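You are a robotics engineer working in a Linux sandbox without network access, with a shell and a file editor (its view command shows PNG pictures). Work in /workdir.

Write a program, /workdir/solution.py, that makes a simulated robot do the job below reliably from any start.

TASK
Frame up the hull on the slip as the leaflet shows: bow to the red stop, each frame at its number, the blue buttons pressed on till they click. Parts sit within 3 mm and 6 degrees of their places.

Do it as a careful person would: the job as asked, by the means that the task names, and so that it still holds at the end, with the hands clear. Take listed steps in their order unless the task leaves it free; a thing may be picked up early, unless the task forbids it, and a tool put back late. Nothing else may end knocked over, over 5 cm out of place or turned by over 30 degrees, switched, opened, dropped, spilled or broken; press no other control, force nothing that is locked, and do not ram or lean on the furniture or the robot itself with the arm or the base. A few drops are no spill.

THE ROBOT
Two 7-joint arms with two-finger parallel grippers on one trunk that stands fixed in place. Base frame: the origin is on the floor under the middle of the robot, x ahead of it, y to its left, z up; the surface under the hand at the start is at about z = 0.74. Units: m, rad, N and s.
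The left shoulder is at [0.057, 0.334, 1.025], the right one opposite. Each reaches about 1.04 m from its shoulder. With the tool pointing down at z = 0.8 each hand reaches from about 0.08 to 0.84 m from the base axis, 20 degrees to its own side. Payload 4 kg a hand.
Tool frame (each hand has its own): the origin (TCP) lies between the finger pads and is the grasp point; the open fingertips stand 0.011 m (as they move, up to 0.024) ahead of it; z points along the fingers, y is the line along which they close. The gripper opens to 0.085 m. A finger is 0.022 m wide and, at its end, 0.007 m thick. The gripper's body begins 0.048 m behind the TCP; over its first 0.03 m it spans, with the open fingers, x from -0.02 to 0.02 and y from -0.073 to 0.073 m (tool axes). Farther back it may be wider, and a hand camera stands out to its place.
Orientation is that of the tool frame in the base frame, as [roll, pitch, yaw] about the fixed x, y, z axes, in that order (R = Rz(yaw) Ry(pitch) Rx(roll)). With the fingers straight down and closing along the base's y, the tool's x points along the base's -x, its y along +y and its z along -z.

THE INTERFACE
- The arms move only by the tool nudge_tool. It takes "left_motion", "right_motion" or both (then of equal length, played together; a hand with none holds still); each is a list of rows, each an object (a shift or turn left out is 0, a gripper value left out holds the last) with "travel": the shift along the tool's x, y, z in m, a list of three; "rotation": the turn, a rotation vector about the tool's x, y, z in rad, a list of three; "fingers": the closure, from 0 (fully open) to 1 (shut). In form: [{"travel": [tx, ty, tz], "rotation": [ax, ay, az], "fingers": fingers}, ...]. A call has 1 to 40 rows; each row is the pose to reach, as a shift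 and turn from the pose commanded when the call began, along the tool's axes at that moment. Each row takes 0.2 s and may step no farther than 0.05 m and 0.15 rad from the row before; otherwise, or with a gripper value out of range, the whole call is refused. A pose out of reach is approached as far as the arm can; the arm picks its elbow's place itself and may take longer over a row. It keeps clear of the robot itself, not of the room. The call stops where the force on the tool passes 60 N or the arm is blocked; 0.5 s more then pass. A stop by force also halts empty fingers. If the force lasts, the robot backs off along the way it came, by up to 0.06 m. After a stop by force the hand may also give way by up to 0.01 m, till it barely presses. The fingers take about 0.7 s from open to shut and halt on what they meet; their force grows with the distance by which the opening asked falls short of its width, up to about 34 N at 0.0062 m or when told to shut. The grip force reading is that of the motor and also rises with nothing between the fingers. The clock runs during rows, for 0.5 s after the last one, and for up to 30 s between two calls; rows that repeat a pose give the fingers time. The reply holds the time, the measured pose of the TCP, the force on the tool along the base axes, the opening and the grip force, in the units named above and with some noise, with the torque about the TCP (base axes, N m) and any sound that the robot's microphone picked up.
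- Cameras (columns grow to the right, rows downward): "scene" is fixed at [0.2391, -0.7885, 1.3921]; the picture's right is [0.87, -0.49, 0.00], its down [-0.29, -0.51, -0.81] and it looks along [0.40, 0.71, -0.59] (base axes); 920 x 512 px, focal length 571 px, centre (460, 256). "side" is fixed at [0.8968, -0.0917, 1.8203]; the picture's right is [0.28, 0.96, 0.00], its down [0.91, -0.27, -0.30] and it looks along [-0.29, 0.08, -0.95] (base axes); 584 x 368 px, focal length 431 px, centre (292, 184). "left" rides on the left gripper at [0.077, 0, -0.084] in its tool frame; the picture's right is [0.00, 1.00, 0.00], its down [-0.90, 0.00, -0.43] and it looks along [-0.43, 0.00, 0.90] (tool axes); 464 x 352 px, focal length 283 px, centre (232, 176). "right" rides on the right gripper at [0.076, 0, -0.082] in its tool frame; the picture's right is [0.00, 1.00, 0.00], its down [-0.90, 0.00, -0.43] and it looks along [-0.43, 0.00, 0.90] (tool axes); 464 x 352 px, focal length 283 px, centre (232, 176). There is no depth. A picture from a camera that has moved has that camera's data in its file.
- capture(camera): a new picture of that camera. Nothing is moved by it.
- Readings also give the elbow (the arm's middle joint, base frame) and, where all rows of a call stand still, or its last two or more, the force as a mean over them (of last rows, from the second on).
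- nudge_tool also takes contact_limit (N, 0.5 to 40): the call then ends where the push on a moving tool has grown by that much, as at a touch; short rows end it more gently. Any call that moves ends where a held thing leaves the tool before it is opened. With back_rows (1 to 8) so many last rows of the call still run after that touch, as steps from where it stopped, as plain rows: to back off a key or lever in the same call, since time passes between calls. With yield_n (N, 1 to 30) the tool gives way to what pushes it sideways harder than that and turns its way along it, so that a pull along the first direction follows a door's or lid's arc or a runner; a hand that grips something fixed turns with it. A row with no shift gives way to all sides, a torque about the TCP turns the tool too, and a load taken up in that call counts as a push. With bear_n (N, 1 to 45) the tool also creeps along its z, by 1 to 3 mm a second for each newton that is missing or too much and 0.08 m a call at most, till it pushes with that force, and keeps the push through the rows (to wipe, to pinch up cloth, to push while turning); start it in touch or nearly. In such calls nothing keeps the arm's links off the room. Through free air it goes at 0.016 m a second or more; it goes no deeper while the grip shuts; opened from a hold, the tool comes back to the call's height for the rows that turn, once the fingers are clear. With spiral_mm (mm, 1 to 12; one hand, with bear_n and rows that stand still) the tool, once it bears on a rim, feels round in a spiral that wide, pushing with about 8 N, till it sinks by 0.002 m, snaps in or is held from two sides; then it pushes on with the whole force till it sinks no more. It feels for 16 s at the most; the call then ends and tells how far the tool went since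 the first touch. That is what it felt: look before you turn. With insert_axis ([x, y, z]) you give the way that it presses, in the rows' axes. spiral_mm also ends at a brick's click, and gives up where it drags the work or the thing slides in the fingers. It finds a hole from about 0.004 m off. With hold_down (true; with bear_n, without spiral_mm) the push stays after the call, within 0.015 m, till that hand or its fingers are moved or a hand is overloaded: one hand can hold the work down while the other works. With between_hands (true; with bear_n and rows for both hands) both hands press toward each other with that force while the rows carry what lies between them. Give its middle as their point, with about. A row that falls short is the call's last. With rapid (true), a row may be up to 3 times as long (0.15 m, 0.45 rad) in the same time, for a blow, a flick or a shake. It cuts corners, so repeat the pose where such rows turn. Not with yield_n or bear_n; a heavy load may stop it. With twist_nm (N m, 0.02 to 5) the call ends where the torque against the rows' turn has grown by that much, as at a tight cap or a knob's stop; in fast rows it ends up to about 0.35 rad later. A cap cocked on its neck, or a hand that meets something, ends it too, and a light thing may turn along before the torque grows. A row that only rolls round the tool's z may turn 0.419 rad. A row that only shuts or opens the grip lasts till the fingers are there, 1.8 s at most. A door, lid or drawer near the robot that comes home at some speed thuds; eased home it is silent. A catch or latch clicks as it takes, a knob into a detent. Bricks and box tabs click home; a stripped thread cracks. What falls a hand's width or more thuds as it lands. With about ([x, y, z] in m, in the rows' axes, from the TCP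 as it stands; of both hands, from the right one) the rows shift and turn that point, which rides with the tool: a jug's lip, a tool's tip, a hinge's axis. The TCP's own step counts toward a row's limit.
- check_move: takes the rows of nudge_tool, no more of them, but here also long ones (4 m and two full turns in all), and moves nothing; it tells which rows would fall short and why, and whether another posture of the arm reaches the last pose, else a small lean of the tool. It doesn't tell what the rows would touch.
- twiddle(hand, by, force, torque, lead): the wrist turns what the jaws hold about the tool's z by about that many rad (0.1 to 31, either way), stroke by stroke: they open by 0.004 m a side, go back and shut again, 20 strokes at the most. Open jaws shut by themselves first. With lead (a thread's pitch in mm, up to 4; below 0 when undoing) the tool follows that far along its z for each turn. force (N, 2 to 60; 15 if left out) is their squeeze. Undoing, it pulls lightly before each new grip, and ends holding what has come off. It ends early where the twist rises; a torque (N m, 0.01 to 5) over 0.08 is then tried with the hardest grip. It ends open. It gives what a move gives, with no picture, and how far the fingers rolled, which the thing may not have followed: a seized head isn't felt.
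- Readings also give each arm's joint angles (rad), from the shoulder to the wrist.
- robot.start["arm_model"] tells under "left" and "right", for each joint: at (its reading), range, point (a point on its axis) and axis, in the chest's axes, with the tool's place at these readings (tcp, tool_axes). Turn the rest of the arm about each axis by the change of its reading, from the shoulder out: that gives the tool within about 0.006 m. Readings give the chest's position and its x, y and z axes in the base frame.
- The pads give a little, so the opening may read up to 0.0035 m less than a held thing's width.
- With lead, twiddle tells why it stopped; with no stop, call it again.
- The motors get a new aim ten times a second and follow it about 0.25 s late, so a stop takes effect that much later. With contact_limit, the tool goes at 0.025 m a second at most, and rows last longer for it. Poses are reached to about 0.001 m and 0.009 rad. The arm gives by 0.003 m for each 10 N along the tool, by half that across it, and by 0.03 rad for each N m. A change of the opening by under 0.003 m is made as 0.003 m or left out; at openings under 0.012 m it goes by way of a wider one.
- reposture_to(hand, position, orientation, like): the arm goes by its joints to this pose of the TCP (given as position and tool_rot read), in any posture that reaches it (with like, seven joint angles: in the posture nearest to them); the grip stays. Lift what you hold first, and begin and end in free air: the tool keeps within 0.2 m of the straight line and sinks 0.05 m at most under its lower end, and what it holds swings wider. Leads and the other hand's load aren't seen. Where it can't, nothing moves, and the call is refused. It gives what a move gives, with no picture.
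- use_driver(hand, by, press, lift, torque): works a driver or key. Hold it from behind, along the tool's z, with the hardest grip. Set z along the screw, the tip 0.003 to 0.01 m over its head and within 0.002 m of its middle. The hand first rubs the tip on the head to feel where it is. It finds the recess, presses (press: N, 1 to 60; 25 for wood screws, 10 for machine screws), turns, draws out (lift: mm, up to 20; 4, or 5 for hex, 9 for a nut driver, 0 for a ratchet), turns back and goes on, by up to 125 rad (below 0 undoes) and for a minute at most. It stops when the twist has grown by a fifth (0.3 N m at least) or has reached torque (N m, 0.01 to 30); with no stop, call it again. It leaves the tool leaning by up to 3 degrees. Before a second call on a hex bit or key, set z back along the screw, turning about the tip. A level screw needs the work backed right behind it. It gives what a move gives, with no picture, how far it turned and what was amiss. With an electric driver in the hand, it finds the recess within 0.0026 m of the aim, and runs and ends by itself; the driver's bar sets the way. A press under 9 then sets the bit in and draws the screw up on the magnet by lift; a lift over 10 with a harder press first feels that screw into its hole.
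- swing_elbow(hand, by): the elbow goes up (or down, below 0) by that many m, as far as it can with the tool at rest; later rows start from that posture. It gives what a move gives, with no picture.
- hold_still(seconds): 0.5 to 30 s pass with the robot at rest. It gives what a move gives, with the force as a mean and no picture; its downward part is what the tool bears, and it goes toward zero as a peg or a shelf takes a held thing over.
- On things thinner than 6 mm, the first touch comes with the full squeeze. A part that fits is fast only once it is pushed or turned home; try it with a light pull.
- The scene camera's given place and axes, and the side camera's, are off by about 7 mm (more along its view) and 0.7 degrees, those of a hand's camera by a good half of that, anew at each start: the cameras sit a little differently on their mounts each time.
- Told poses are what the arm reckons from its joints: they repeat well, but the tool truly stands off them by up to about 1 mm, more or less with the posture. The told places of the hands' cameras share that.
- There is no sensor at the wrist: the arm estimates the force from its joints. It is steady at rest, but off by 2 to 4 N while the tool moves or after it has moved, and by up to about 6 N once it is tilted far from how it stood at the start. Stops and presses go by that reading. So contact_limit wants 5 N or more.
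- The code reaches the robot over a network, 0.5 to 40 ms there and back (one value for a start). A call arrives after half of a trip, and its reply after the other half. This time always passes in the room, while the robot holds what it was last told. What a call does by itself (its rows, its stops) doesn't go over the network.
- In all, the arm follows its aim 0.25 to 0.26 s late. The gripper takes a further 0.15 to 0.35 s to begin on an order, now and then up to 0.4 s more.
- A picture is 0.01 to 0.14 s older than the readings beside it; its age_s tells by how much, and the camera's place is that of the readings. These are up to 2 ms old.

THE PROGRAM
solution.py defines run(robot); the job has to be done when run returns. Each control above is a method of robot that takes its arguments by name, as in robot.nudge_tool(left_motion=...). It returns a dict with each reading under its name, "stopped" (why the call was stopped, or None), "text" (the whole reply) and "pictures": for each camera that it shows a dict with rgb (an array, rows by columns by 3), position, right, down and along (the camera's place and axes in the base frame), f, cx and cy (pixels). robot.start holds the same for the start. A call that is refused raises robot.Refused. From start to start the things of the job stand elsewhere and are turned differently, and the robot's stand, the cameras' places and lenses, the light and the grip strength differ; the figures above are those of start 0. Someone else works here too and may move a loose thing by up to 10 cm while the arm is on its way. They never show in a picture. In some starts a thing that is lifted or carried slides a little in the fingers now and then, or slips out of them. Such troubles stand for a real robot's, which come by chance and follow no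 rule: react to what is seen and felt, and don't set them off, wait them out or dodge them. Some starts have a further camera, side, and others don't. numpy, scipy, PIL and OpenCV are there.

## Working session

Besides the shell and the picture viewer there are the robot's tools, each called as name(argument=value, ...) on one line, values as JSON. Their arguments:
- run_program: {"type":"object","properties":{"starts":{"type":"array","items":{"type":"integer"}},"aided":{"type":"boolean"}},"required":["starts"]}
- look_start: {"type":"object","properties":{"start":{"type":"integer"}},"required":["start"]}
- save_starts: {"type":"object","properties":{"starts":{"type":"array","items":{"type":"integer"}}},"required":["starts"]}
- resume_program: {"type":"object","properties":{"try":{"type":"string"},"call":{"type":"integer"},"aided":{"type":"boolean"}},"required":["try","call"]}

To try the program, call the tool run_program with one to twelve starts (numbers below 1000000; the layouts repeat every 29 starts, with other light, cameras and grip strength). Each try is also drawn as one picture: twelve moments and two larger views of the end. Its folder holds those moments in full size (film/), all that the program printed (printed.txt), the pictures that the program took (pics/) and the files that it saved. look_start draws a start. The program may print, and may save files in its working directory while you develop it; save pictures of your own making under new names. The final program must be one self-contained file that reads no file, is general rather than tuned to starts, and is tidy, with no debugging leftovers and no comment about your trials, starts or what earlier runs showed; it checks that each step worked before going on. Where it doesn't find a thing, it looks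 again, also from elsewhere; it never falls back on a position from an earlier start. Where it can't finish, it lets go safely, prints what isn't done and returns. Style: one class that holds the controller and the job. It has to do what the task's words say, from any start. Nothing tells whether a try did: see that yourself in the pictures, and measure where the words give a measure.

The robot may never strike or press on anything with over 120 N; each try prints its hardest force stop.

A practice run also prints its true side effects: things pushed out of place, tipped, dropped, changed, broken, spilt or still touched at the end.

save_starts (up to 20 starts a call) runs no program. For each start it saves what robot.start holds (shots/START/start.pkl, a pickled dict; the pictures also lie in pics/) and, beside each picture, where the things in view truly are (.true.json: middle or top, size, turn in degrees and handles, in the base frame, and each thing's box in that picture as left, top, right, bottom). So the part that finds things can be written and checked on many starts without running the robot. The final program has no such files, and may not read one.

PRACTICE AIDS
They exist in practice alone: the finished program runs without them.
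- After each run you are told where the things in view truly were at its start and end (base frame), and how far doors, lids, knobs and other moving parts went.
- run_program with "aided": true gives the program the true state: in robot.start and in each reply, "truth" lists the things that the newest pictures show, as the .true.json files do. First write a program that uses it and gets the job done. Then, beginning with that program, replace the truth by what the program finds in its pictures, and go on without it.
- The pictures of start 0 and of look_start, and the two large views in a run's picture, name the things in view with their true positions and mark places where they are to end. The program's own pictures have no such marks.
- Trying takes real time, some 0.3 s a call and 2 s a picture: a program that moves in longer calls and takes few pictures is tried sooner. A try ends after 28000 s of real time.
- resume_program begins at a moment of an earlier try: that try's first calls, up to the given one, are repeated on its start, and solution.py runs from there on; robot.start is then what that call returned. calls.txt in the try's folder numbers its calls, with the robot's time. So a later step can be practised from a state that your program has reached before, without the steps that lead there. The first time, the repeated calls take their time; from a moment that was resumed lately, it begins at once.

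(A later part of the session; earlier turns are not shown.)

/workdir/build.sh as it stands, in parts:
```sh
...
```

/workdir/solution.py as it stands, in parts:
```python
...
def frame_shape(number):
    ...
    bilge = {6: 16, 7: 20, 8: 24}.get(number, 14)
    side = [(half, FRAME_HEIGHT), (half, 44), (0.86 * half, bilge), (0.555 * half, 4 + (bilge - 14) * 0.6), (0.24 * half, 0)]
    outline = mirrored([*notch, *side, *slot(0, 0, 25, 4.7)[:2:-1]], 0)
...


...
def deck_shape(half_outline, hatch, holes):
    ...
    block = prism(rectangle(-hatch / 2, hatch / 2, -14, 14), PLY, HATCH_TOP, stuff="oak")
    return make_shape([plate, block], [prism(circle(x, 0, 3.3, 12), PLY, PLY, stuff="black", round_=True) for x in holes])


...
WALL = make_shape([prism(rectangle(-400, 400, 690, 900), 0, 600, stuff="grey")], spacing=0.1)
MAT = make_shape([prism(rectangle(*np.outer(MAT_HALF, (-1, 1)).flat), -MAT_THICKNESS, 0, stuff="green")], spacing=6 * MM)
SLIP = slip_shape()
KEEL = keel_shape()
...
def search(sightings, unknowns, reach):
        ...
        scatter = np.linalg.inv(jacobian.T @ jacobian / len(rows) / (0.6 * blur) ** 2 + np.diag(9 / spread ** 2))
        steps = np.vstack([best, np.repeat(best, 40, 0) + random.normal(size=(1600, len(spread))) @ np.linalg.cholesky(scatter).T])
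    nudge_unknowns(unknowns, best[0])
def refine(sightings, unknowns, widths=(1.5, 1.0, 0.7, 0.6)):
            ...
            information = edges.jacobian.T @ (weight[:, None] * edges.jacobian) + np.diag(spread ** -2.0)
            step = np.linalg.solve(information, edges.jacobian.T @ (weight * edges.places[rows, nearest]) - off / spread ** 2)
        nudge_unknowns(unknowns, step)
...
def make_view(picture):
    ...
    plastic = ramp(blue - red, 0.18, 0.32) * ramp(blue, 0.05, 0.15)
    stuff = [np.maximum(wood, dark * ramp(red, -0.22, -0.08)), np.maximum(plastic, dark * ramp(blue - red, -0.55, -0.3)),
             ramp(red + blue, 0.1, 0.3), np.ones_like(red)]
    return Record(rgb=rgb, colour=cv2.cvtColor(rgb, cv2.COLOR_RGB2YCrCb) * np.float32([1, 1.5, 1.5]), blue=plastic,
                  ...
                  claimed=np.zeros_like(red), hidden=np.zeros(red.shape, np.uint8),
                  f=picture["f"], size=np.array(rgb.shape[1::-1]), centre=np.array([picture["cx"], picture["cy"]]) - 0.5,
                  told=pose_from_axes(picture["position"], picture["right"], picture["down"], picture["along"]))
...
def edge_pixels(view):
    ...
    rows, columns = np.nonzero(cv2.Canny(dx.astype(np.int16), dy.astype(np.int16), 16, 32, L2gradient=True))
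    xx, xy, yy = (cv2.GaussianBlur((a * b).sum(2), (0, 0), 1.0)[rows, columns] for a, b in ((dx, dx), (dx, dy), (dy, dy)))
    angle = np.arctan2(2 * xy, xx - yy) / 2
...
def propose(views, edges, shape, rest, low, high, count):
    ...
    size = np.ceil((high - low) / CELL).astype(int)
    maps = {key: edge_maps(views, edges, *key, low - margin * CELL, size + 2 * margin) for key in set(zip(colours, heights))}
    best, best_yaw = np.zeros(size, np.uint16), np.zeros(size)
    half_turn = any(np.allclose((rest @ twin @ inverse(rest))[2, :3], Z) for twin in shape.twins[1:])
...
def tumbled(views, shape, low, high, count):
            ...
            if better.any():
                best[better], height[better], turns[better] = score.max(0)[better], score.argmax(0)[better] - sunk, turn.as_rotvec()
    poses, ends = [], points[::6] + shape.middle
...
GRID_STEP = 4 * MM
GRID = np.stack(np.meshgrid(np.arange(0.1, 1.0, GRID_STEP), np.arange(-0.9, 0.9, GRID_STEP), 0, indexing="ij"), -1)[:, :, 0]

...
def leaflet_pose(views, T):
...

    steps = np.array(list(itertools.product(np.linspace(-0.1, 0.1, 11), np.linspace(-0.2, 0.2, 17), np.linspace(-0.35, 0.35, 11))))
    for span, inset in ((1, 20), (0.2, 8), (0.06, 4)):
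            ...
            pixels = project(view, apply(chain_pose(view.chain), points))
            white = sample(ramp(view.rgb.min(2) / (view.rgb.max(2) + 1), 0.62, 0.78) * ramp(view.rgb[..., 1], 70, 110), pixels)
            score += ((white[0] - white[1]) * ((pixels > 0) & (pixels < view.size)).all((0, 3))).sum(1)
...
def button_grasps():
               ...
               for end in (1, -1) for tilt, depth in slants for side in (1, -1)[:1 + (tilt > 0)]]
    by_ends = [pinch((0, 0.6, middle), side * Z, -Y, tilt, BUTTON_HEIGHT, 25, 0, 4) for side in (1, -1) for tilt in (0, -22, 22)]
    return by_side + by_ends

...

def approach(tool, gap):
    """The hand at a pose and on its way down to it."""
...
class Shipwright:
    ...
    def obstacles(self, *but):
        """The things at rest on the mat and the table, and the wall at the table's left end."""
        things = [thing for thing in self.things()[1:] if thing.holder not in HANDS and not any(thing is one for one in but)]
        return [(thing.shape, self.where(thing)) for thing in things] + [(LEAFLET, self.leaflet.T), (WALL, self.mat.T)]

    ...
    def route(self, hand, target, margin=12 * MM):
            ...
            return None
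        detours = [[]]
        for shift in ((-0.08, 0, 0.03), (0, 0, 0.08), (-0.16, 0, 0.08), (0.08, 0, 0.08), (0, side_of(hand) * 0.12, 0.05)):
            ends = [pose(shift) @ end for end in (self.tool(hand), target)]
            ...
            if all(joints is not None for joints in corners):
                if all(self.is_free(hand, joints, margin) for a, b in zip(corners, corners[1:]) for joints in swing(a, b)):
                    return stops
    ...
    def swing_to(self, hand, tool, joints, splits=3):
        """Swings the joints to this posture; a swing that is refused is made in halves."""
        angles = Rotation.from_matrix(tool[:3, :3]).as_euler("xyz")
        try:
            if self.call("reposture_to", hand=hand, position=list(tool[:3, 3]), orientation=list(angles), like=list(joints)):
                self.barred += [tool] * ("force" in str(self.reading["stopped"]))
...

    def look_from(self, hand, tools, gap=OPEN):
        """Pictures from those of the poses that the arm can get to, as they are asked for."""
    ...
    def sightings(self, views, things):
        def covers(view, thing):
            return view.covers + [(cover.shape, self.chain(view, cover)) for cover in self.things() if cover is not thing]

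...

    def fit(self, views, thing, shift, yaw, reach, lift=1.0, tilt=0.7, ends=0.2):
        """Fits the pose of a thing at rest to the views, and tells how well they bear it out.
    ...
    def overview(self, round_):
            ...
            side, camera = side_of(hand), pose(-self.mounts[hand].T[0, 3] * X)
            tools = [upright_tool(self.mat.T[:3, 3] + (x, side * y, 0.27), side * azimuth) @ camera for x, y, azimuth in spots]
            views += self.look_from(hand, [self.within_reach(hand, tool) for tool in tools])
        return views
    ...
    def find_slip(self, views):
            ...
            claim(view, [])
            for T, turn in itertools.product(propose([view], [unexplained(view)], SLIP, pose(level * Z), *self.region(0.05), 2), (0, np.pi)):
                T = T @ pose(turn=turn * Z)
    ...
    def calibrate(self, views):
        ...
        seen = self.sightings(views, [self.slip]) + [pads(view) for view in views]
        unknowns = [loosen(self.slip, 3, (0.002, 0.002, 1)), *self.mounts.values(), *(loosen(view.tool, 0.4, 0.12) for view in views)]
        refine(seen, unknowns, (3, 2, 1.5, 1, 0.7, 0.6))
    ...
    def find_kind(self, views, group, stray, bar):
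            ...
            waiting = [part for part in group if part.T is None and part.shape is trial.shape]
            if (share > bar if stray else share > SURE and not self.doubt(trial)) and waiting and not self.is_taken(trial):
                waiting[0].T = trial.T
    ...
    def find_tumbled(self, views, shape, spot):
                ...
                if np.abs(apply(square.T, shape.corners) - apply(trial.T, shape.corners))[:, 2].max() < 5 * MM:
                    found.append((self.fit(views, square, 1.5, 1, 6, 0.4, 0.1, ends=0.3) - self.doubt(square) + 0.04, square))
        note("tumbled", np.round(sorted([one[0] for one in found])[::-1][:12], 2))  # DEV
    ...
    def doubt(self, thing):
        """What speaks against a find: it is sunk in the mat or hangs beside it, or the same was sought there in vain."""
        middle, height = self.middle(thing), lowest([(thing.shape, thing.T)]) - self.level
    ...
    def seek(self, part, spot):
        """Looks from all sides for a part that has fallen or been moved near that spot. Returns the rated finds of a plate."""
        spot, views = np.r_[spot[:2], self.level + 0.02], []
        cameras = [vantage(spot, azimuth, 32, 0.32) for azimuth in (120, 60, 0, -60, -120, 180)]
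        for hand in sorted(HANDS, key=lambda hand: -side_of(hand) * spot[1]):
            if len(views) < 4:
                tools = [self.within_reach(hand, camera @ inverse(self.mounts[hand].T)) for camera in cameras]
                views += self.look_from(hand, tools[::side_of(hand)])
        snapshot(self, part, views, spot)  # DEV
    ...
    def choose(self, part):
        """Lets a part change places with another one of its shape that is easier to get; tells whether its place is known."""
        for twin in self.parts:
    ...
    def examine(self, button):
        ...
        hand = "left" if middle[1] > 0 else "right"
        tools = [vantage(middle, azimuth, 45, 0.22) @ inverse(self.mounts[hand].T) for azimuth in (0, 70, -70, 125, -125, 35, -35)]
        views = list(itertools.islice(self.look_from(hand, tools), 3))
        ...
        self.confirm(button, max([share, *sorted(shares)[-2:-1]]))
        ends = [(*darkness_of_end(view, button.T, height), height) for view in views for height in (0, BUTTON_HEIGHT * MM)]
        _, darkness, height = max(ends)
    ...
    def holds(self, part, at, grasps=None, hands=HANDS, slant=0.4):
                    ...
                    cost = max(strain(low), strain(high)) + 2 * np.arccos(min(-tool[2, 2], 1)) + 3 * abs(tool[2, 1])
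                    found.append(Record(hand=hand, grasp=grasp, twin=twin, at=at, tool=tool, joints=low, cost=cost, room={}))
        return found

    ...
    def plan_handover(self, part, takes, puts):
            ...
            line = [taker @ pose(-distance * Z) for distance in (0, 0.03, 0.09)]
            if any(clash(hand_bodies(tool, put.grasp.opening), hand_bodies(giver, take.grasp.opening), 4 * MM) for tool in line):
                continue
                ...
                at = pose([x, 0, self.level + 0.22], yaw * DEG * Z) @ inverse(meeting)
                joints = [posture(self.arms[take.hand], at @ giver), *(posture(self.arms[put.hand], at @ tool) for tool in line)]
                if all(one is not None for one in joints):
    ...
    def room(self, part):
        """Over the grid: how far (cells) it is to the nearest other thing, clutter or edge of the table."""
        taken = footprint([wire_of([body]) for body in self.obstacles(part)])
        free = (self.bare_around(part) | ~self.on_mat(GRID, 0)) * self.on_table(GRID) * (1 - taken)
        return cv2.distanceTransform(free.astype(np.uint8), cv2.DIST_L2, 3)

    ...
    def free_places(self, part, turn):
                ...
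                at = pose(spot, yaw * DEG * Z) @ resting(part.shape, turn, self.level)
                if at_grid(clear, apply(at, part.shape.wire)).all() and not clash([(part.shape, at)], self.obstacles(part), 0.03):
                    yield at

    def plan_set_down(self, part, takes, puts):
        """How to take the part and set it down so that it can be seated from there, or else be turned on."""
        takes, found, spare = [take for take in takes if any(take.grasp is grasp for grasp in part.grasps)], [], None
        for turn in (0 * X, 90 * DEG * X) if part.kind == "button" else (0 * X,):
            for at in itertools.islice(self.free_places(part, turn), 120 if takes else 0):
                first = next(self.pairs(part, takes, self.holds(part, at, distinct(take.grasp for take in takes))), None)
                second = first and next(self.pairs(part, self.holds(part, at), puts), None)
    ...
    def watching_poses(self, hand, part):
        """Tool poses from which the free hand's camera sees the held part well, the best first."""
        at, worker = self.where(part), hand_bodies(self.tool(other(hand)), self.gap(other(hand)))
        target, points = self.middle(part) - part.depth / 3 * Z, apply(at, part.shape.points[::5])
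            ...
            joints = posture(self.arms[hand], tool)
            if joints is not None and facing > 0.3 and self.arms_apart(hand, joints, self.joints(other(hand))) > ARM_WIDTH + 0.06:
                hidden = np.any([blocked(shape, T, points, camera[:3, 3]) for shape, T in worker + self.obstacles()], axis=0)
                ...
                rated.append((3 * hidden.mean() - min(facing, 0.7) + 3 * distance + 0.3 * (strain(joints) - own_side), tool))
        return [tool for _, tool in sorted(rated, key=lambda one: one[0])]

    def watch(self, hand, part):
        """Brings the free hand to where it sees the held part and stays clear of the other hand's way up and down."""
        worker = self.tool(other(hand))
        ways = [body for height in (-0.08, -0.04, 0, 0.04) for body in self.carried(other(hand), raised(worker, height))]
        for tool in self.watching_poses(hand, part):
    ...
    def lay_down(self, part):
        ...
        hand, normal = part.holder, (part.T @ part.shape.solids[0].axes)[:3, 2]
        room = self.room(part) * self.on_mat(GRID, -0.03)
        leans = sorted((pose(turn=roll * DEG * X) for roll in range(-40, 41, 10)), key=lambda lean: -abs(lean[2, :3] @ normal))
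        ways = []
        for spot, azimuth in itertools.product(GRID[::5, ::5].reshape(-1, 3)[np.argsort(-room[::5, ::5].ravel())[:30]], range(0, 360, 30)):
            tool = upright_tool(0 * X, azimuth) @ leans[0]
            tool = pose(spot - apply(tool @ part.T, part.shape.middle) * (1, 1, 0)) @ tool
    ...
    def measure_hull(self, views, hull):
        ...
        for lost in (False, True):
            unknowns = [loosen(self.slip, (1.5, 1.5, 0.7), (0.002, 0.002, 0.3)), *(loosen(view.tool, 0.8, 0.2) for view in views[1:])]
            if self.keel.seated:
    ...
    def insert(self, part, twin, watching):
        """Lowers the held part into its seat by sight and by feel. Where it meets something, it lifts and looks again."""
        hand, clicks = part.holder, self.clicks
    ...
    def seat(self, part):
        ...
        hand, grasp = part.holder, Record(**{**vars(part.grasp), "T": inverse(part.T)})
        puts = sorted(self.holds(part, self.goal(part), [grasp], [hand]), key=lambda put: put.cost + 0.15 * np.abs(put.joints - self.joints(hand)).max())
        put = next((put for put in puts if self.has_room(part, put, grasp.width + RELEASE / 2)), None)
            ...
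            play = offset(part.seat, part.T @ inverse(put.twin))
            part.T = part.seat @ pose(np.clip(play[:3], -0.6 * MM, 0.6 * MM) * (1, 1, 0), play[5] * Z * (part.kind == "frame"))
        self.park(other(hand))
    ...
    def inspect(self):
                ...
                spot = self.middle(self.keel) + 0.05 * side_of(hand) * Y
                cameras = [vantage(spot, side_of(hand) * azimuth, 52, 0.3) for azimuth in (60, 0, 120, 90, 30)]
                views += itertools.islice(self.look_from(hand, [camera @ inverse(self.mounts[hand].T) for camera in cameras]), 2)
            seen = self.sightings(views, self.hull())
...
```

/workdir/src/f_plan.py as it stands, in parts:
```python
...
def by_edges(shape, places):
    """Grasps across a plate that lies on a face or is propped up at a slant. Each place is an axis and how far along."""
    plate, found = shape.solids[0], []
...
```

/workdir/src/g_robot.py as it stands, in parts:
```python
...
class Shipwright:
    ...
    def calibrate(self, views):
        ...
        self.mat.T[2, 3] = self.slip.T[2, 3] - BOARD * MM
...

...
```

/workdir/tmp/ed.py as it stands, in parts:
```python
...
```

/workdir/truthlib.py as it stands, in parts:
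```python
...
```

```bash
cd /workdir && cat > tmp/e5.py <<'E'
exec(open('/workdir/tmp/ed.py').read())
sub(B,'''    side = [(half, FRAME_HEIGHT), (half, 44), (0.86 * half, bilge), (0.555 * half, 4 + (bilge - 14) * 0.6), (0.24 * half, 0)]''',
'''    side = half * np.array([1, 1, 0.86, 0.555, 0.24])
    side = zip(side, (FRAME_HEIGHT, 44, bilge, 4 + (bilge - 14) * 0.6, 0))''')
sub(B,'''    return make_shape([plate, block], [prism(circle(x, 0, 3.3, 12), PLY, PLY, stuff="black", round_=True) for x in holes])''',
'''    rings = [prism(circle(x, 0, 3.3, 12), PLY, PLY, stuff="black", round_=True) for x in holes]
    return make_shape([plate, block], rings)''')
sub(B,'''-MAT_THICKNESS, 0, stuff="green")], spacing=6 * MM)''','''-MAT_THICKNESS, 0, stuff="green")],
                 spacing=6 * MM)''')
sub(C,'''        steps = np.vstack([best, np.repeat(best, 40, 0) + random.normal(size=(1600, len(spread))) @ np.linalg.cholesky(scatter).T])''',
'''        jitter = random.normal(size=(1600, len(spread))) @ np.linalg.cholesky(scatter).T
        steps = np.vstack([best, np.repeat(best, 40, 0) + jitter])''')
sub(C,'''            step = np.linalg.solve(information, edges.jacobian.T @ (weight * edges.places[rows, nearest]) - off / spread ** 2)''',
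'''            pull = edges.jacobian.T @ (weight * edges.places[rows, nearest]) - off / spread ** 2
            step = np.linalg.solve(information, pull)''')
sub(C,'''dark * ramp(red, -0.22, -0.08)), np.maximum(plastic,''','''dark * ramp(red, -0.22, -0.08)),
             np.maximum(plastic,''')
sub(C,'''                  f=picture["f"], size=np.array(rgb.shape[1::-1]), centre=''','''                  size=np.array(rgb.shape[1::-1]), f=picture["f"],
                  centre=''')
sub(D,'''    xx, xy, yy = (cv2.GaussianBlur((a * b).sum(2), (0, 0), 1.0)[rows, columns] for a, b in ((dx, dx), (dx, dy), (dy, dy)))''',
'''    xx, xy, yy = (cv2.GaussianBlur(term.sum(2), (0, 0), 1.0)[rows, columns] for term in (dx * dx, dx * dy, dy * dy))''')
sub(D,'''size + 2 * margin) for key in set(zip(colours, heights))}''','''size + 2 * margin)
            for key in set(zip(colours, heights))}''')
sub(D,'''                best[better], height[better], turns[better] = score.max(0)[better], score.argmax(0)[better] - sunk, turn.as_rotvec()''',
'''                best[better], turns[better] = score.max(0)[better], turn.as_rotvec()
                height[better] = score.argmax(0)[better] - sunk''')
sub(D,'''GRID = np.stack(np.meshgrid(np.arange(0.1, 1.0, GRID_STEP), np.arange(-0.9, 0.9, GRID_STEP), 0, indexing="ij"), -1)[:, :, 0]''',
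'''GRID = np.stack([*np.indices((225, 450)), np.zeros((225, 450))], -1) * GRID_STEP + (0.1, -0.9, 0)''')
sub(D,'''    steps = np.array(list(itertools.product(np.linspace(-0.1, 0.1, 11), np.linspace(-0.2, 0.2, 17), np.linspace(-0.35, 0.35, 11))))''',
'''    ranges = np.linspace(-0.1, 0.1, 11), np.linspace(-0.2, 0.2, 17), np.linspace(-0.35, 0.35, 11)
    steps = np.array(list(itertools.product(*ranges)))''')
sub(D,'''            white = sample(ramp(view.rgb.min(2) / (view.rgb.max(2) + 1), 0.62, 0.78) * ramp(view.rgb[..., 1], 70, 110), pixels)''',
'''            colourless = ramp(view.rgb.min(2) / (view.rgb.max(2) + 1), 0.62, 0.78)
            white = sample(colourless * ramp(view.rgb[..., 1], 70, 110), pixels)''')
sub(F,'''is propped up at a slant. Each place is an axis and how far along."""''','''is propped up. Each place is an axis and how far along it."""''')
sub(F,'''BUTTON_HEIGHT, 25, 0, 4) for side''','''BUTTON_HEIGHT, 25, 0, 4)
               for side''')
sub(G,'''        things = [thing for thing in self.things()[1:] if thing.holder not in HANDS and not any(thing is one for one in but)]
''','''        things = [thing for thing in self.things()[1:] if thing.holder not in HANDS and id(thing) not in map(id, but)]
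''')
sub(G,'''        detours = [[]]
        for shift in ((-0.08, 0, 0.03), (0, 0, 0.08), (-0.16, 0, 0.08), (0.08, 0, 0.08), (0, side_of(hand) * 0.12, 0.05)):''',
'''        detours, outward = [[]], side_of(hand) * 0.12
        for shift in ((-0.08, 0, 0.03), (0, 0, 0.08), (-0.16, 0, 0.08), (0.08, 0, 0.08), (0, outward, 0.05)):''')
sub(G,'''                if all(self.is_free(hand, joints, margin) for a, b in zip(corners, corners[1:]) for joints in swing(a, b)):''',
'''                way = np.vstack([swing(start, end) for start, end in zip(corners, corners[1:])])
                if all(self.is_free(hand, joints, margin) for joints in way):''')
sub(G,'''        angles = Rotation.from_matrix(tool[:3, :3]).as_euler("xyz")''','''        place, angles = list(tool[:3, 3]), list(Rotation.from_matrix(tool[:3, :3]).as_euler("xyz"))''')
sub(G,'position=list(tool[:3, 3]), orientation=list(angles), like','position=place, orientation=angles, like')
cut(G,'''            return view.covers + [(cover.shape''','    def fit(self','''            others = [cover for cover in self.things() if cover is not thing]
            return view.covers + [(cover.shape, self.chain(view, cover)) for cover in others]

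        return [sighting(view, thing.shape, self.chain(view, thing), covers(view, thing))
                for view in views for thing in things]

''')
sub(G,'''side * azimuth) @ camera for x, y''','''side * azimuth) @ camera
                     for x, y''')
sub(G,'''            for T, turn in itertools.product(propose([view], [unexplained(view)], SLIP, pose(level * Z), *self.region(0.05), 2), (0, np.pi)):''',
'''            places = propose([view], [unexplained(view)], SLIP, pose(level * Z), *self.region(0.05), 2)
            for T, turn in itertools.product(places, (0, np.pi)):''')
sub(G,'''*self.mounts.values(), *(loosen(view.tool, 0.4, 0.12) for view in views)]''','''*self.mounts.values()]
        unknowns += [loosen(view.tool, 0.4, 0.12) for view in views]''')
sub(G,'''            if (share > bar if stray else share > SURE and not self.doubt(trial)) and waiting and not self.is_taken(trial):''',
'''            sure = share > bar if stray else share > SURE and not self.doubt(trial)
            if sure and waiting and not self.is_taken(trial):''')
sub(G,'''def approach(tool, gap):''','''def supposed(shape, T):
    """A thing of that shape that may be at rest at that pose."""
    return Record(shape=shape, T=T, holder=None)


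def approach(tool, gap):''')
import re
s=open(G).read(); s,n=re.subn(r'Record\(shape=([\w.]+), T=(.*?), holder=None\)',r'supposed(\1, \2)',s); s=s.replace('return supposed(shape, T)','return Record(shape=shape, T=T, holder=None)'); open(G,'w').write(s); print(n)
sub(G,'''                    found.append((self.fit(views, square, 1.5, 1, 6, 0.4, 0.1, ends=0.3) - self.doubt(square) + 0.04, square))''',
'''                    share = self.fit(views, square, 1.5, 1, 6, 0.4, 0.1, ends=0.3)
                    found.append((share - self.doubt(square) + 0.04, square))''')
sub(G,'it is sunk in the mat or hangs beside it, or the same was sought there in vain.','it is sunk in the mat or hangs beside it, or it was sought there in vain.')
sub(G,'has fallen or been moved near that spot. Returns the rated finds of a plate."""','has fallen or been moved near that spot.\n        Returns the rated finds of a plate."""')
sub(G,'''"""Lets a part change places with another one of its shape that is easier to get; tells whether its place is known."""''','''"""Lets a part change places with one of its shape that is easier to get; tells whether its place is known."""''')
sub(G,'''        tools = [vantage(middle, azimuth, 45, 0.22) @ inverse(self.mounts[hand].T) for azimuth in (0, 70, -70, 125, -125, 35, -35)]''',
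'''        tools = [self.viewpoint(hand, middle, azimuth, 45, 0.22) for azimuth in (0, 70, -70, 125, -125, 35, -35)]''')
sub(G,'''    def look_from(self''','''    def viewpoint(self, hand, target, azimuth, slant, distance):
        """The tool's pose that puts its camera at that vantage."""
        return vantage(target, azimuth, slant, distance) @ inverse(self.mounts[hand].T)

    def look_from(self''')
sub(G,'''        cameras = [vantage(spot, azimuth, 32, 0.32) for azimuth in (120, 60, 0, -60, -120, 180)]
''','')
sub(G,'''                tools = [self.within_reach(hand, camera @ inverse(self.mounts[hand].T)) for camera in cameras]
                views += self.look_from(hand, tools[::side_of(hand)])''','''                tools = [self.viewpoint(hand, spot, azimuth, 32, 0.32) for azimuth in (120, 60, 0, -60, -120, 180)]
                views += self.look_from(hand, [self.within_reach(hand, tool) for tool in tools[::side_of(hand)]])''')
sub(G,'''                cameras = [vantage(spot, side_of(hand) * azimuth, 52, 0.3) for azimuth in (60, 0, 120, 90, 30)]
                views += itertools.islice(self.look_from(hand, [camera @ inverse(self.mounts[hand].T) for camera in cameras]), 2)''',
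'''                azimuths = side_of(hand) * np.array([60, 0, 120, 90, 30])
                tools = [self.viewpoint(hand, spot, azimuth, 52, 0.3) for azimuth in azimuths]
                views += itertools.islice(self.look_from(hand, tools), 2)''')
sub(G,'''        ends = [(*darkness_of_end(view, button.T, height), height) for view in views for height in (0, BUTTON_HEIGHT * MM)]''',
'''        ends = [(*darkness_of_end(view, button.T, end), end) for view in views for end in (0, BUTTON_HEIGHT * MM)]''')
sub(G,'''twin=twin, at=at, tool=tool, joints=low, cost=cost, room={}))''','''twin=twin, at=at, tool=tool, joints=low, cost=cost,
                                        room={}))''')
sub(G,'''            if any(clash(hand_bodies(tool, put.grasp.opening), hand_bodies(giver, take.grasp.opening), 4 * MM) for tool in line):''',
'''            giving = hand_bodies(giver, take.grasp.opening)
            if any(clash(hand_bodies(tool, put.grasp.opening), giving, 4 * MM) for tool in line):''')
sub(G,'''                joints = [posture(self.arms[take.hand], at @ giver), *(posture(self.arms[put.hand], at @ tool) for tool in line)]''',
'''                joints = [posture(self.arms[put.hand], at @ tool) for tool in line]
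                joints.append(posture(self.arms[take.hand], at @ giver))''')
sub(G,'''        return sorted(shifts, key=lambda shift: 5 * np.linalg.norm(shift) - at_grid(room, wire + shift).clip(0, 12).mean())''',
'''        return sorted(shifts, key=lambda shift: 5 * np.linalg.norm(shift) - at_grid(room, wire + shift).mean())''')
sub(G,'''"""Over the grid: how far (cells) it is to the nearest other thing, clutter or edge of the table."""''','''"""Over the grid: how far (up to 12 cells) it is to the nearest other thing, clutter or edge of the table."""''')
sub(G,'cv2.DIST_L2, 3)','cv2.DIST_L2, 3).clip(0, 12)')
sub(G,'''        room = self.room(part) * self.on_mat(GRID, -0.03)
        leans = sorted((pose(turn=roll * DEG * X) for roll in range(-40, 41, 10)), key=lambda lean: -abs(lean[2, :3] @ normal))
        ways = []
        for spot, azimuth in itertools.product(GRID[::5, ::5].reshape(-1, 3)[np.argsort(-room[::5, ::5].ravel())[:30]], range(0, 360, 30)):
            tool = upright_tool(0 * X, azimuth) @ leans[0]''','''        lean = max((pose(turn=roll * DEG * X) for roll in range(-40, 41, 10)), key=lambda T: abs(T[2, :3] @ normal))
        room, ways = self.room(part) * self.on_mat(GRID, -0.03), []
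        spots = GRID[::5, ::5].reshape(-1, 3)[np.argsort(-room[::5, ::5].ravel())[:30]]
        for spot, azimuth in itertools.product(spots, range(0, 360, 30)):
            tool = upright_tool(0 * X, azimuth) @ lean''')
sub(G,'''                if at_grid(clear, apply(at, part.shape.wire)).all() and not clash([(part.shape, at)], self.obstacles(part), 0.03):
                    yield at''','''                if at_grid(clear, apply(at, part.shape.wire)).all():
                    if not clash([(part.shape, at)], self.obstacles(part), 0.03):
                        yield at''')
sub(G,'''        takes, found, spare = [take for take in takes if any(take.grasp is grasp for grasp in part.grasps)], [], None''','''        takes = [take for take in takes if any(take.grasp is grasp for grasp in part.grasps)]
        grasps, found, spare = distinct(take.grasp for take in takes), [], None''')
sub(G,'self.holds(part, at, distinct(take.grasp for take in takes))), None)','self.holds(part, at, grasps)), None)')
cut(G,'''            if joints is not None and facing > 0.3''','''        return [tool for _, tool in sorted(rated''','''            if joints is None or facing < 0.3:
                continue
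            if self.arms_apart(hand, joints, self.joints(other(hand))) > ARM_WIDTH + 0.06:
                hidden = np.any([blocked(shape, T, points, camera[:3, 3]) for shape, T in covers], axis=0).mean()
                effort = strain(joints) - side_of(hand) * np.sin(azimuth * DEG)
                rated.append((3 * hidden - min(facing, 0.7) + 3 * distance + 0.3 * effort, tool))
''')
sub(G,'''        at, worker = self.where(part), hand_bodies(self.tool(other(hand)), self.gap(other(hand)))''','''        at, covers = self.where(part), hand_bodies(self.tool(other(hand)), self.gap(other(hand))) + self.obstacles()''')
sub(G,'''        worker = self.tool(other(hand))
        ways = [body for height in (-0.08, -0.04, 0, 0.04) for body in self.carried(other(hand), raised(worker, height))]''',
'''        workers = [raised(self.tool(other(hand)), height) for height in (-0.08, -0.04, 0, 0.04)]
        ways = [body for worker in workers for body in self.carried(other(hand), worker)]''')
sub(G,'''(0.002, 0.002, 0.3)), *(loosen(view.tool, 0.8, 0.2) for view in views[1:])]''','''(0.002, 0.002, 0.3))]
            unknowns += [loosen(view.tool, 0.8, 0.2) for view in views[1:]]''')
sub(G,'Where it meets something, it lifts and looks again."""','If it catches, lifts it and looks again."""')
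sub(G,'''        puts = sorted(self.holds(part, self.goal(part), [grasp], [hand]), key=lambda put: put.cost + 0.15 * np.abs(put.joints - self.joints(hand)).max())''',
'''        puts = self.holds(part, self.goal(part), [grasp], [hand])
        puts.sort(key=lambda put: put.cost + 0.15 * np.abs(put.joints - self.joints(hand)).max())''')
sub(G,'''            part.T = part.seat @ pose(np.clip(play[:3], -0.6 * MM, 0.6 * MM) * (1, 1, 0), play[5] * Z * (part.kind == "frame"))''',
'''            slack, yaw = np.clip(play[:3], -0.6 * MM, 0.6 * MM) * (1, 1, 0), play[5] * (part.kind == "frame")
            part.T = part.seat @ pose(slack, yaw * Z)''')
E
cp solution.py tmp/sol_before.py; python tmp/e5.py; for f in src/*.py; do grep -v "# DEV" $f | awk -v f=$(basename $f | cut -c1) 'length>120{print f": "$0}'; done; ./build.sh final; python - <<'E'
import importlib.util,numpy as np
def load(p):
    sp=importlib.util.spec_from_file_location('m',p); m=importlib.util.module_from_spec(sp); sp.loader.exec_module(m); return m
a,b=load('solution.py'),load('tmp/sol_before.py')
print(np.abs(a.GRID-b.GRID).max(),[np.abs(x.points-y.points).max() for x,y in zip(a.FRAMES,b.FRAMES)][:3])
E
grep -n "note\|show(\|snapshot\|LAST\|TRACE" solution.py | head
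```

```text
7
2235 solution.py
1.5543122344752192e-15 [np.float64(0.0), np.float64(0.0), np.float64(0.0)]
```

```bash
cd /workdir && cat > lint.py <<'E'
import ast,builtins,symtable,re,sys
src=open('solution.py').read(); top=symtable.symtable(src,'s','exec')
defined={s.get_name() for s in top.get_symbols() if s.is_assigned() or s.is_imported() or s.is_namespace()}|set(dir(builtins))
def walk(t):
    for s in t.get_symbols():
        if s.is_global() and s.is_referenced() and s.get_name() not in defined: print('undefined',t.get_name(),s.get_name())
    for c in t.get_children(): walk(c)
walk(top)
tree=ast.parse(src)
for f in ast.walk(tree):
    if isinstance(f,ast.FunctionDef):
        if len(re.findall(r'\b'+f.name+r'\b',src))<2 and f.name!='__init__': print('unused function',f.name)
        loads={n.id for n in ast.walk(f) if isinstance(n,ast.Name) and isinstance(n.ctx,ast.Load)}
        for v in {n.id for n in ast.walk(f) if isinstance(n,ast.Name) and isinstance(n.ctx,ast.Store)}|{a.arg for a in f.args.args}:
            if v not in loads and v not in('_','self'): print('unused variable',f.name,v)
for n in defined-set(dir(builtins)):
    if len(re.findall(r'\b'+n+r'\b',src))<2: print('unused global',n)
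cls=[c for c in tree.body if isinstance(c,ast.ClassDef)][0]
have={f.name for f in cls.body if isinstance(f,ast.FunctionDef)}|set(re.findall(r'self\.(\w+)(?:, self\.\w+)* = ',src))
print('missing attributes',set(re.findall(r'self\.(\w+)',src))-have)
E
python lint.py; ./build.sh; OMP_NUM_THREADS=1 python t15.py 021_start279 2>&1 | tail -5 | cut -c1-200;  OMP_NUM_THREADS=1 python plan_all.py 9 18 | cut -c1-300
```

```text
unused function run
unused variable calibrate share
unused global run
missing attributes set()
2357 solution.py
021_start279 34s [0.73 0.71 0.71 0.2  0.14 0.   0.74 0.73 0.73 0.05] keel:0.62 deck:0.77 frame:0.64 stringer:0.65 []
9 18s [186.  -4.  -4.] port stringer:HAND r 20 | fore deck:r 24/24 c2.1 | aft button:l 42/48 c3.1 | fore button:l 12/12 c1.8
18 17s [229.   7. 162.] frame 7:l 12/12 c1.2 | frame 8:l 12/12 c1.9 | aft button:SET r 8/8 z0 2s | aft button:r 42/48 c3.1 | fore button:SET r 8/8 z0 2s | fore button:l 54/36 c3.2
```

```bash
cd /workdir && python - <<'E'
exec(open('/workdir/tmp/ed.py').read())
sub(G,'''        share = self.fit(views, self.mat, 5, 0.5, 10, 0.005, 0.001)
        note("mat", f"{share:.2f}", ''','''        self.fit(views, self.mat, 5, 0.5, 10, 0.005, 0.001)
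        note("mat", ''')
E
sed -i "s/; print('\\\\n' \* 0 + ' ' \* 2450 + 'END')/; print('.' * 2450)/" dev_tail.py; grep -n "2450" dev_tail.py | cut -c1-200; ./build.sh; python -c "print([n%29 for n in (322,352,384,414,445,475,505,535,565,595,625,655)])"
```

```text
74:    print('cpu', round(_time.process_time() - t), 'calls', _state['calls'], 'left', [p.name for p in s.parts if not p.seated]); print('.' * 2450)
2357 solution.py
[3, 4, 7, 8, 10, 11, 12, 13, 14, 15, 16, 17]
```

```bash
cd /workdir && sed -i "s/print('\.' \* 2450)/print(' ' * 2450 + 'END')/" dev_tail.py && ./build.sh
```

```text
2357 solution.py
```

run_program(starts=[322,352,384,414,445,475,505,535,565,595,625,655])

```text
start 322: the simulator could not run this start; take another

start 352: the program ran to its end; ended at 1751 s after 776 calls; force stops 0; side effects: none; picture: runs/022_start352/film.png
truly, at the start (base frame, m): building slip middle [0.637, 0.015, 0.763], turned -90.0 degrees; keel middle [0.529, 0.012, 0.785], turned -90.0 degrees; hull frame middle [0.503, 0.364, 0.773], turned -90.0 degrees; hull frame middle [0.627, 0.321, 0.773], turned -90.0 degrees; hull frame middle [0.503, 0.278, 0.773], turned -90.0 degrees; hull frame middle [0.627, 0.407, 0.773], turned -90.0 degrees; hull frame middle [0.627, 0.278, 0.773], turned -90.0 degrees; hull frame middle [0.503, 0.321, 0.773], turned -90.0 degrees; hull frame middle [0.627, 0.364, 0.773], turned -90.0 degrees; hull frame middle [0.503, 0.407, 0.773], turned -90.0 degrees; stringer middle [0.432, 0.076, 0.756], turned 102.0 degrees; stringer middle [0.489, 0.02, 0.756], turned -90.0 degrees; aft deck middle [0.5, -0.339, 0.765], turned 20.0 degrees; fore deck middle [0.703, -0.36, 0.763], turned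 -170.0 degrees; deck button middle [0.404, -0.193, 0.747], turned 105.0 degrees; deck button middle [0.443, -0.214, 0.755], turned 131.0 degrees
truly, at the end (base frame, m): building slip middle [0.637, 0.015, 0.763], turned -90.0 degrees; keel middle [0.637, 0.008, 0.806], turned -90.0 degrees; hull frame middle [0.637, 0.168, 0.805], turned -90.0 degrees; hull frame middle [0.637, 0.129, 0.805], turned -90.0 degrees; hull frame middle [0.637, 0.091, 0.805], turned -89.0 degrees; hull frame middle [0.637, 0.053, 0.805], turned -88.0 degrees; hull frame middle [0.637, 0.015, 0.805], turned -90.0 degrees; hull frame middle [0.637, -0.023, 0.805], turned -89.0 degrees; hull frame middle [0.637, -0.06, 0.805], turned -89.0 degrees; hull frame middle [0.637, -0.099, 0.805], turned -90.0 degrees; stringer middle [0.612, 0.034, 0.822], turned 90.0 degrees; stringer middle [0.661, 0.035, 0.822], turned -90.0 degrees; aft deck middle [0.636, 0.097, 0.839], turned -89.0 degrees; fore deck middle [0.637, -0.073, 0.84], turned -90.0 degrees; deck button middle [0.637, 0.149, 0.842], turned 122.0 degrees; deck button middle [0.637, -0.117, 0.842], turned 107.0 degrees
 hull is framed up.
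cpu 348 calls 776 left []
                                                                                                                                                                                                                                                                                                                                                                                                                                                                                                                                                                                                                                                                                                                                                                                                                                                                                                                                                                                                                                                                                                                                                                                                                                                                                                                                                                                                                                                                                                                                                                                                                                                                                                                                                                                                                                                                                                                                                                                                                                                                                                                                                                                                                                                                                                                                                                                                                                                                      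                                                                            END

start 384: the simulator could not run this start; take another

start 414: the program ran to its end; ended at 1387 s after 616 calls; force stops 0; side effects: none; picture: runs/022_start414/film.png
truly, at the start (base frame, m): building slip middle [0.487, 0.015, 0.763], turned -90.0 degrees; keel middle [0.379, 0.012, 0.785], turned -90.0 degrees; hull frame middle [0.353, 0.364, 0.773], turned -90.0 degrees; hull frame middle [0.477, 0.321, 0.773], turned -90.0 degrees; hull frame middle [0.353, 0.278, 0.773], turned -90.0 degrees; hull frame middle [0.477, 0.407, 0.773], turned -90.0 degrees; hull frame middle [0.477, 0.278, 0.773], turned -90.0 degrees; hull frame middle [0.353, 0.321, 0.773], turned -90.0 degrees; hull frame middle [0.477, 0.364, 0.773], turned -90.0 degrees; hull frame middle [0.353, 0.407, 0.773], turned -90.0 degrees; stringer middle [0.278, -0.042, 0.756], turned -108.0 degrees; stringer middle [0.339, 0.02, 0.756], turned -90.0 degrees; aft deck middle [0.373, -0.303, 0.765], turned -90.0 degrees; fore deck middle [0.503, -0.307, 0.765], turned -90.0 degrees; deck button middle [0.286, -0.348, 0.755], turned -16.0 degrees; deck button middle [0.281, -0.414, 0.755], turned -41.0 degrees
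truly, at the end (base frame, m): building slip middle [0.487, 0.015, 0.763], turned -90.0 degrees; keel middle [0.487, 0.008, 0.805], turned -90.0 degrees; hull frame middle [0.487, 0.168, 0.805], turned -90.0 degrees; hull frame middle [0.487, 0.13, 0.805], turned -90.0 degrees; hull frame middle [0.487, 0.091, 0.805], turned -90.0 degrees; hull frame middle [0.487, 0.054, 0.805], turned -89.0 degrees; hull frame middle [0.487, 0.016, 0.805], turned -89.0 degrees; hull frame middle [0.487, -0.022, 0.805], turned -90.0 degrees; hull frame middle [0.487, -0.06, 0.805], turned -90.0 degrees; hull frame middle [0.487, -0.098, 0.805], turned -90.0 degrees; stringer middle [0.463, 0.034, 0.822], turned -90.0 degrees; stringer middle [0.511, 0.034, 0.822], turned -90.0 degrees; aft deck middle [0.487, 0.097, 0.839], turned -90.0 degrees; fore deck middle [0.488, -0.073, 0.839], turned -90.0 degrees; deck button middle [0.487, -0.117, 0.842], turned -8.0 degrees; deck button middle [0.487, 0.149, 0.842], turned 92.0 degrees
 hull is framed up.
cpu 238 calls 616 left []
                                                                                                                                                                                                                                                                                                                                                                                                                                                                                                                                                                                                                                                                                                                                                                                                                                                                                                                                                                                                                                                                                                                                                                                                                                                                                                                                                                       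                                                                                                                                                                                                                                                                                                                                                                                                                                                                                                                                                                                                                                                                                                                                                                                                                                                                                                                                                                                                                                                                                                                                                                           END

start 445: the program ran to its end; ended at 1513 s after 642 calls; force stops 0; side effects: none; picture: runs/022_start445/film.png
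truly, at the start (base frame, m): building slip middle [0.637, 0.065, 0.763], turned -90.0 degrees; keel middle [0.529, 0.062, 0.785], turned -90.0 degrees; hull frame middle [0.503, 0.414, 0.773], turned -90.0 degrees; hull frame middle [0.627, 0.371, 0.773], turned -90.0 degrees; hull frame middle [0.503, 0.328, 0.773], turned -90.0 degrees; hull frame middle [0.627, 0.457, 0.773], turned -90.0 degrees; hull frame middle [0.627, 0.328, 0.773], turned -90.0 degrees; hull frame middle [0.503, 0.371, 0.773], turned -90.0 degrees; hull frame middle [0.627, 0.414, 0.773], turned -90.0 degrees; hull frame middle [0.503, 0.457, 0.773], turned -90.0 degrees; stringer middle [0.453, 0.07, 0.756], turned -90.0 degrees; stringer middle [0.489, 0.07, 0.756], turned -90.0 degrees; aft deck middle [0.523, -0.253, 0.765], turned -90.0 degrees; fore deck middle [0.671, -0.318, 0.763], turned 69.0 degrees; deck button middle [0.425, -0.184, 0.755], turned 140.0 degrees; deck button middle [0.424, -0.336, 0.755], turned 127.0 degrees
truly, at the end (base frame, m): building slip middle [0.637, 0.065, 0.763], turned -90.0 degrees; keel middle [0.637, 0.058, 0.805], turned -90.0 degrees; hull frame middle [0.637, 0.217, 0.805], turned -90.0 degrees; hull frame middle [0.637, 0.18, 0.805], turned -90.0 degrees; hull frame middle [0.637, 0.142, 0.805], turned -90.0 degrees; hull frame middle [0.637, 0.104, 0.805], turned -90.0 degrees; hull frame middle [0.637, 0.065, 0.805], turned -90.0 degrees; hull frame middle [0.637, 0.028, 0.805], turned -90.0 degrees; hull frame middle [0.637, -0.01, 0.805], turned -90.0 degrees; hull frame middle [0.637, -0.048, 0.805], turned -90.0 degrees; stringer middle [0.661, 0.085, 0.822], turned -90.0 degrees; stringer middle [0.613, 0.085, 0.822], turned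 -90.0 degrees; aft deck middle [0.637, 0.146, 0.839], turned -90.0 degrees; fore deck middle [0.637, -0.023, 0.839], turned -90.0 degrees; deck button middle [0.637, 0.199, 0.842], turned 154.0 degrees; deck button middle [0.637, -0.067, 0.842], turned 169.0 degrees
 hull is framed up.
cpu 266 calls 642 left []
                                                                                                                                                                                                                                                                                                                                                                                                                                                                                                                                                                                                                                                                                                                                                                                                                                                                                                                                                                                                                                                                                                                                                                                                                                                                                                                                                                                                                                                                                                                                                                                                                                                                                                                                                                                                                                                                                                                                                                                                                                                                                                                                                                      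                                                                                                                                                                                                                                                                                                                                                                            END

start 475: the simulator could not run this start; take another

start 505: the program ran to its end; ended at 1506 s after 646 calls; force stops 0; side effects: none; picture: runs/022_start505/film.png
truly, at the start (base frame, m): building slip middle [0.514, -0.025, 0.763], turned 92.0 degrees; keel middle [0.426, -0.032, 0.785], turned -90.0 degrees; hull frame middle [0.397, 0.32, 0.773], turned -90.0 degrees; hull frame middle [0.522, 0.278, 0.773], turned -90.0 degrees; hull frame middle [0.398, 0.234, 0.773], turned -90.0 degrees; hull frame middle [0.521, 0.364, 0.773], turned -90.0 degrees; hull frame middle [0.522, 0.235, 0.773], turned -90.0 degrees; hull frame middle [0.398, 0.277, 0.773], turned -90.0 degrees; hull frame middle [0.521, 0.321, 0.773], turned -90.0 degrees; hull frame middle [0.397, 0.363, 0.773], turned -90.0 degrees; stringer middle [0.35, -0.024, 0.756], turned -90.0 degrees; stringer middle [0.386, -0.024, 0.756], turned -90.0 degrees; aft deck middle [0.423, -0.346, 0.765], turned -90.0 degrees; fore deck middle [0.631, -0.399, 0.758], turned 34.0 degrees; deck button middle [0.32, -0.362, 0.755], turned -57.0 degrees; deck button middle [0.327, -0.432, 0.755], turned -74.0 degrees
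truly, at the end (base frame, m): building slip middle [0.514, -0.025, 0.763], turned 92.0 degrees; keel middle [0.514, -0.017, 0.805], turned 92.0 degrees; hull frame middle [0.52, -0.177, 0.805], turned 92.0 degrees; hull frame middle [0.519, -0.139, 0.805], turned -88.0 degrees; hull frame middle [0.517, -0.101, 0.805], turned -88.0 degrees; hull frame middle [0.516, -0.063, 0.805], turned -88.0 degrees; hull frame middle [0.514, -0.025, 0.805], turned -88.0 degrees; hull frame middle [0.513, 0.013, 0.805], turned -88.0 degrees; hull frame middle [0.511, 0.05, 0.805], turned -88.0 degrees; hull frame middle [0.51, 0.088, 0.805], turned -89.0 degrees; stringer middle [0.491, -0.046, 0.822], turned -88.0 degrees; stringer middle [0.539, -0.044, 0.822], turned -88.0 degrees; aft deck middle [0.517, -0.107, 0.839], turned 92.0 degrees; fore deck middle [0.512, 0.063, 0.839], turned 92.0 degrees; deck button middle [0.509, 0.108, 0.842], turned 47.0 degrees; deck button middle [0.519, -0.158, 0.842], turned -12.0 degrees
 hull is framed up.
cpu 280 calls 646 left []
                                                                                                                                                                                                                                                                                                                                                                                                                                                                                                                                                                                                                                                                                                                                                                                                                                                                                                                                                                                                                                                                                                                                                                                                                                                                                                                                                                      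                                                                                                                                                                                                                                                                                                                                                                                                                                                                                                                                                                                                                                                                                                                                                                                                                                                                                                                                                                                                                                                                                                                                                                            END

start 535: the program ran to its end; ended at 1390 s after 606 calls; force stops 0; side effects: none; picture: runs/022_start535/film.png
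truly, at the start (base frame, m): building slip middle [0.587, -0.035, 0.763], turned -90.0 degrees; keel middle [0.479, -0.038, 0.785], turned -90.0 degrees; hull frame middle [0.453, 0.314, 0.773], turned -90.0 degrees; hull frame middle [0.577, 0.271, 0.773], turned -90.0 degrees; hull frame middle [0.453, 0.228, 0.773], turned -90.0 degrees; hull frame middle [0.577, 0.357, 0.773], turned -90.0 degrees; hull frame middle [0.577, 0.228, 0.773], turned -90.0 degrees; hull frame middle [0.453, 0.271, 0.773], turned -90.0 degrees; hull frame middle [0.577, 0.314, 0.773], turned -90.0 degrees; hull frame middle [0.453, 0.357, 0.773], turned -90.0 degrees; stringer middle [0.381, -0.026, 0.756], turned 90.0 degrees; stringer middle [0.439, -0.03, 0.756], turned -90.0 degrees; aft deck middle [0.473, -0.353, 0.765], turned -90.0 degrees; fore deck middle [0.66, -0.368, 0.759], turned 63.0 degrees; deck button middle [0.354, -0.237, 0.747], turned 79.0 degrees; deck button middle [0.369, -0.35, 0.755], turned 47.0 degrees
truly, at the end (base frame, m): building slip middle [0.587, -0.035, 0.763], turned -90.0 degrees; keel middle [0.587, -0.042, 0.805], turned -90.0 degrees; hull frame middle [0.587, 0.118, 0.805], turned -90.0 degrees; hull frame middle [0.587, 0.08, 0.805], turned -92.0 degrees; hull frame middle [0.587, 0.042, 0.805], turned -89.0 degrees; hull frame middle [0.587, 0.004, 0.805], turned -90.0 degrees; hull frame middle [0.587, -0.034, 0.805], turned -89.0 degrees; hull frame middle [0.587, -0.072, 0.805], turned -89.0 degrees; hull frame middle [0.587, -0.148, 0.805], turned 90.0 degrees; stringer middle [0.563, -0.015, 0.822], turned 90.0 degrees; stringer middle [0.611, -0.014, 0.822], turned -90.0 degrees; aft deck middle [0.587, 0.048, 0.839],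 turned -90.0 degrees; fore deck middle [0.588, -0.122, 0.839], turned -90.0 degrees; deck button middle [0.587, 0.099, 0.842], turned 95.0 degrees; deck button middle [0.587, -0.167, 0.842], turned 84.0 degrees; tray middle [0.61, -0.66, 0.755], turned -90.0 degrees
 hull is framed up.
cpu 253 calls 606 left []
                                                                                                                                                                                                                                                                                                                                                                                                                                                                                                                                                                                                                                                                                                                                                                                                                                                                                                                                                                                                                                                                                                                                                                                                                                                                                                                                                                                                                                                                                                                                                                                                                                                                                                                                                                                                                                                                                                                                                                                                                                                                                                                                                                      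                                                                                                                                                                                                                                                                                                                                                                            END

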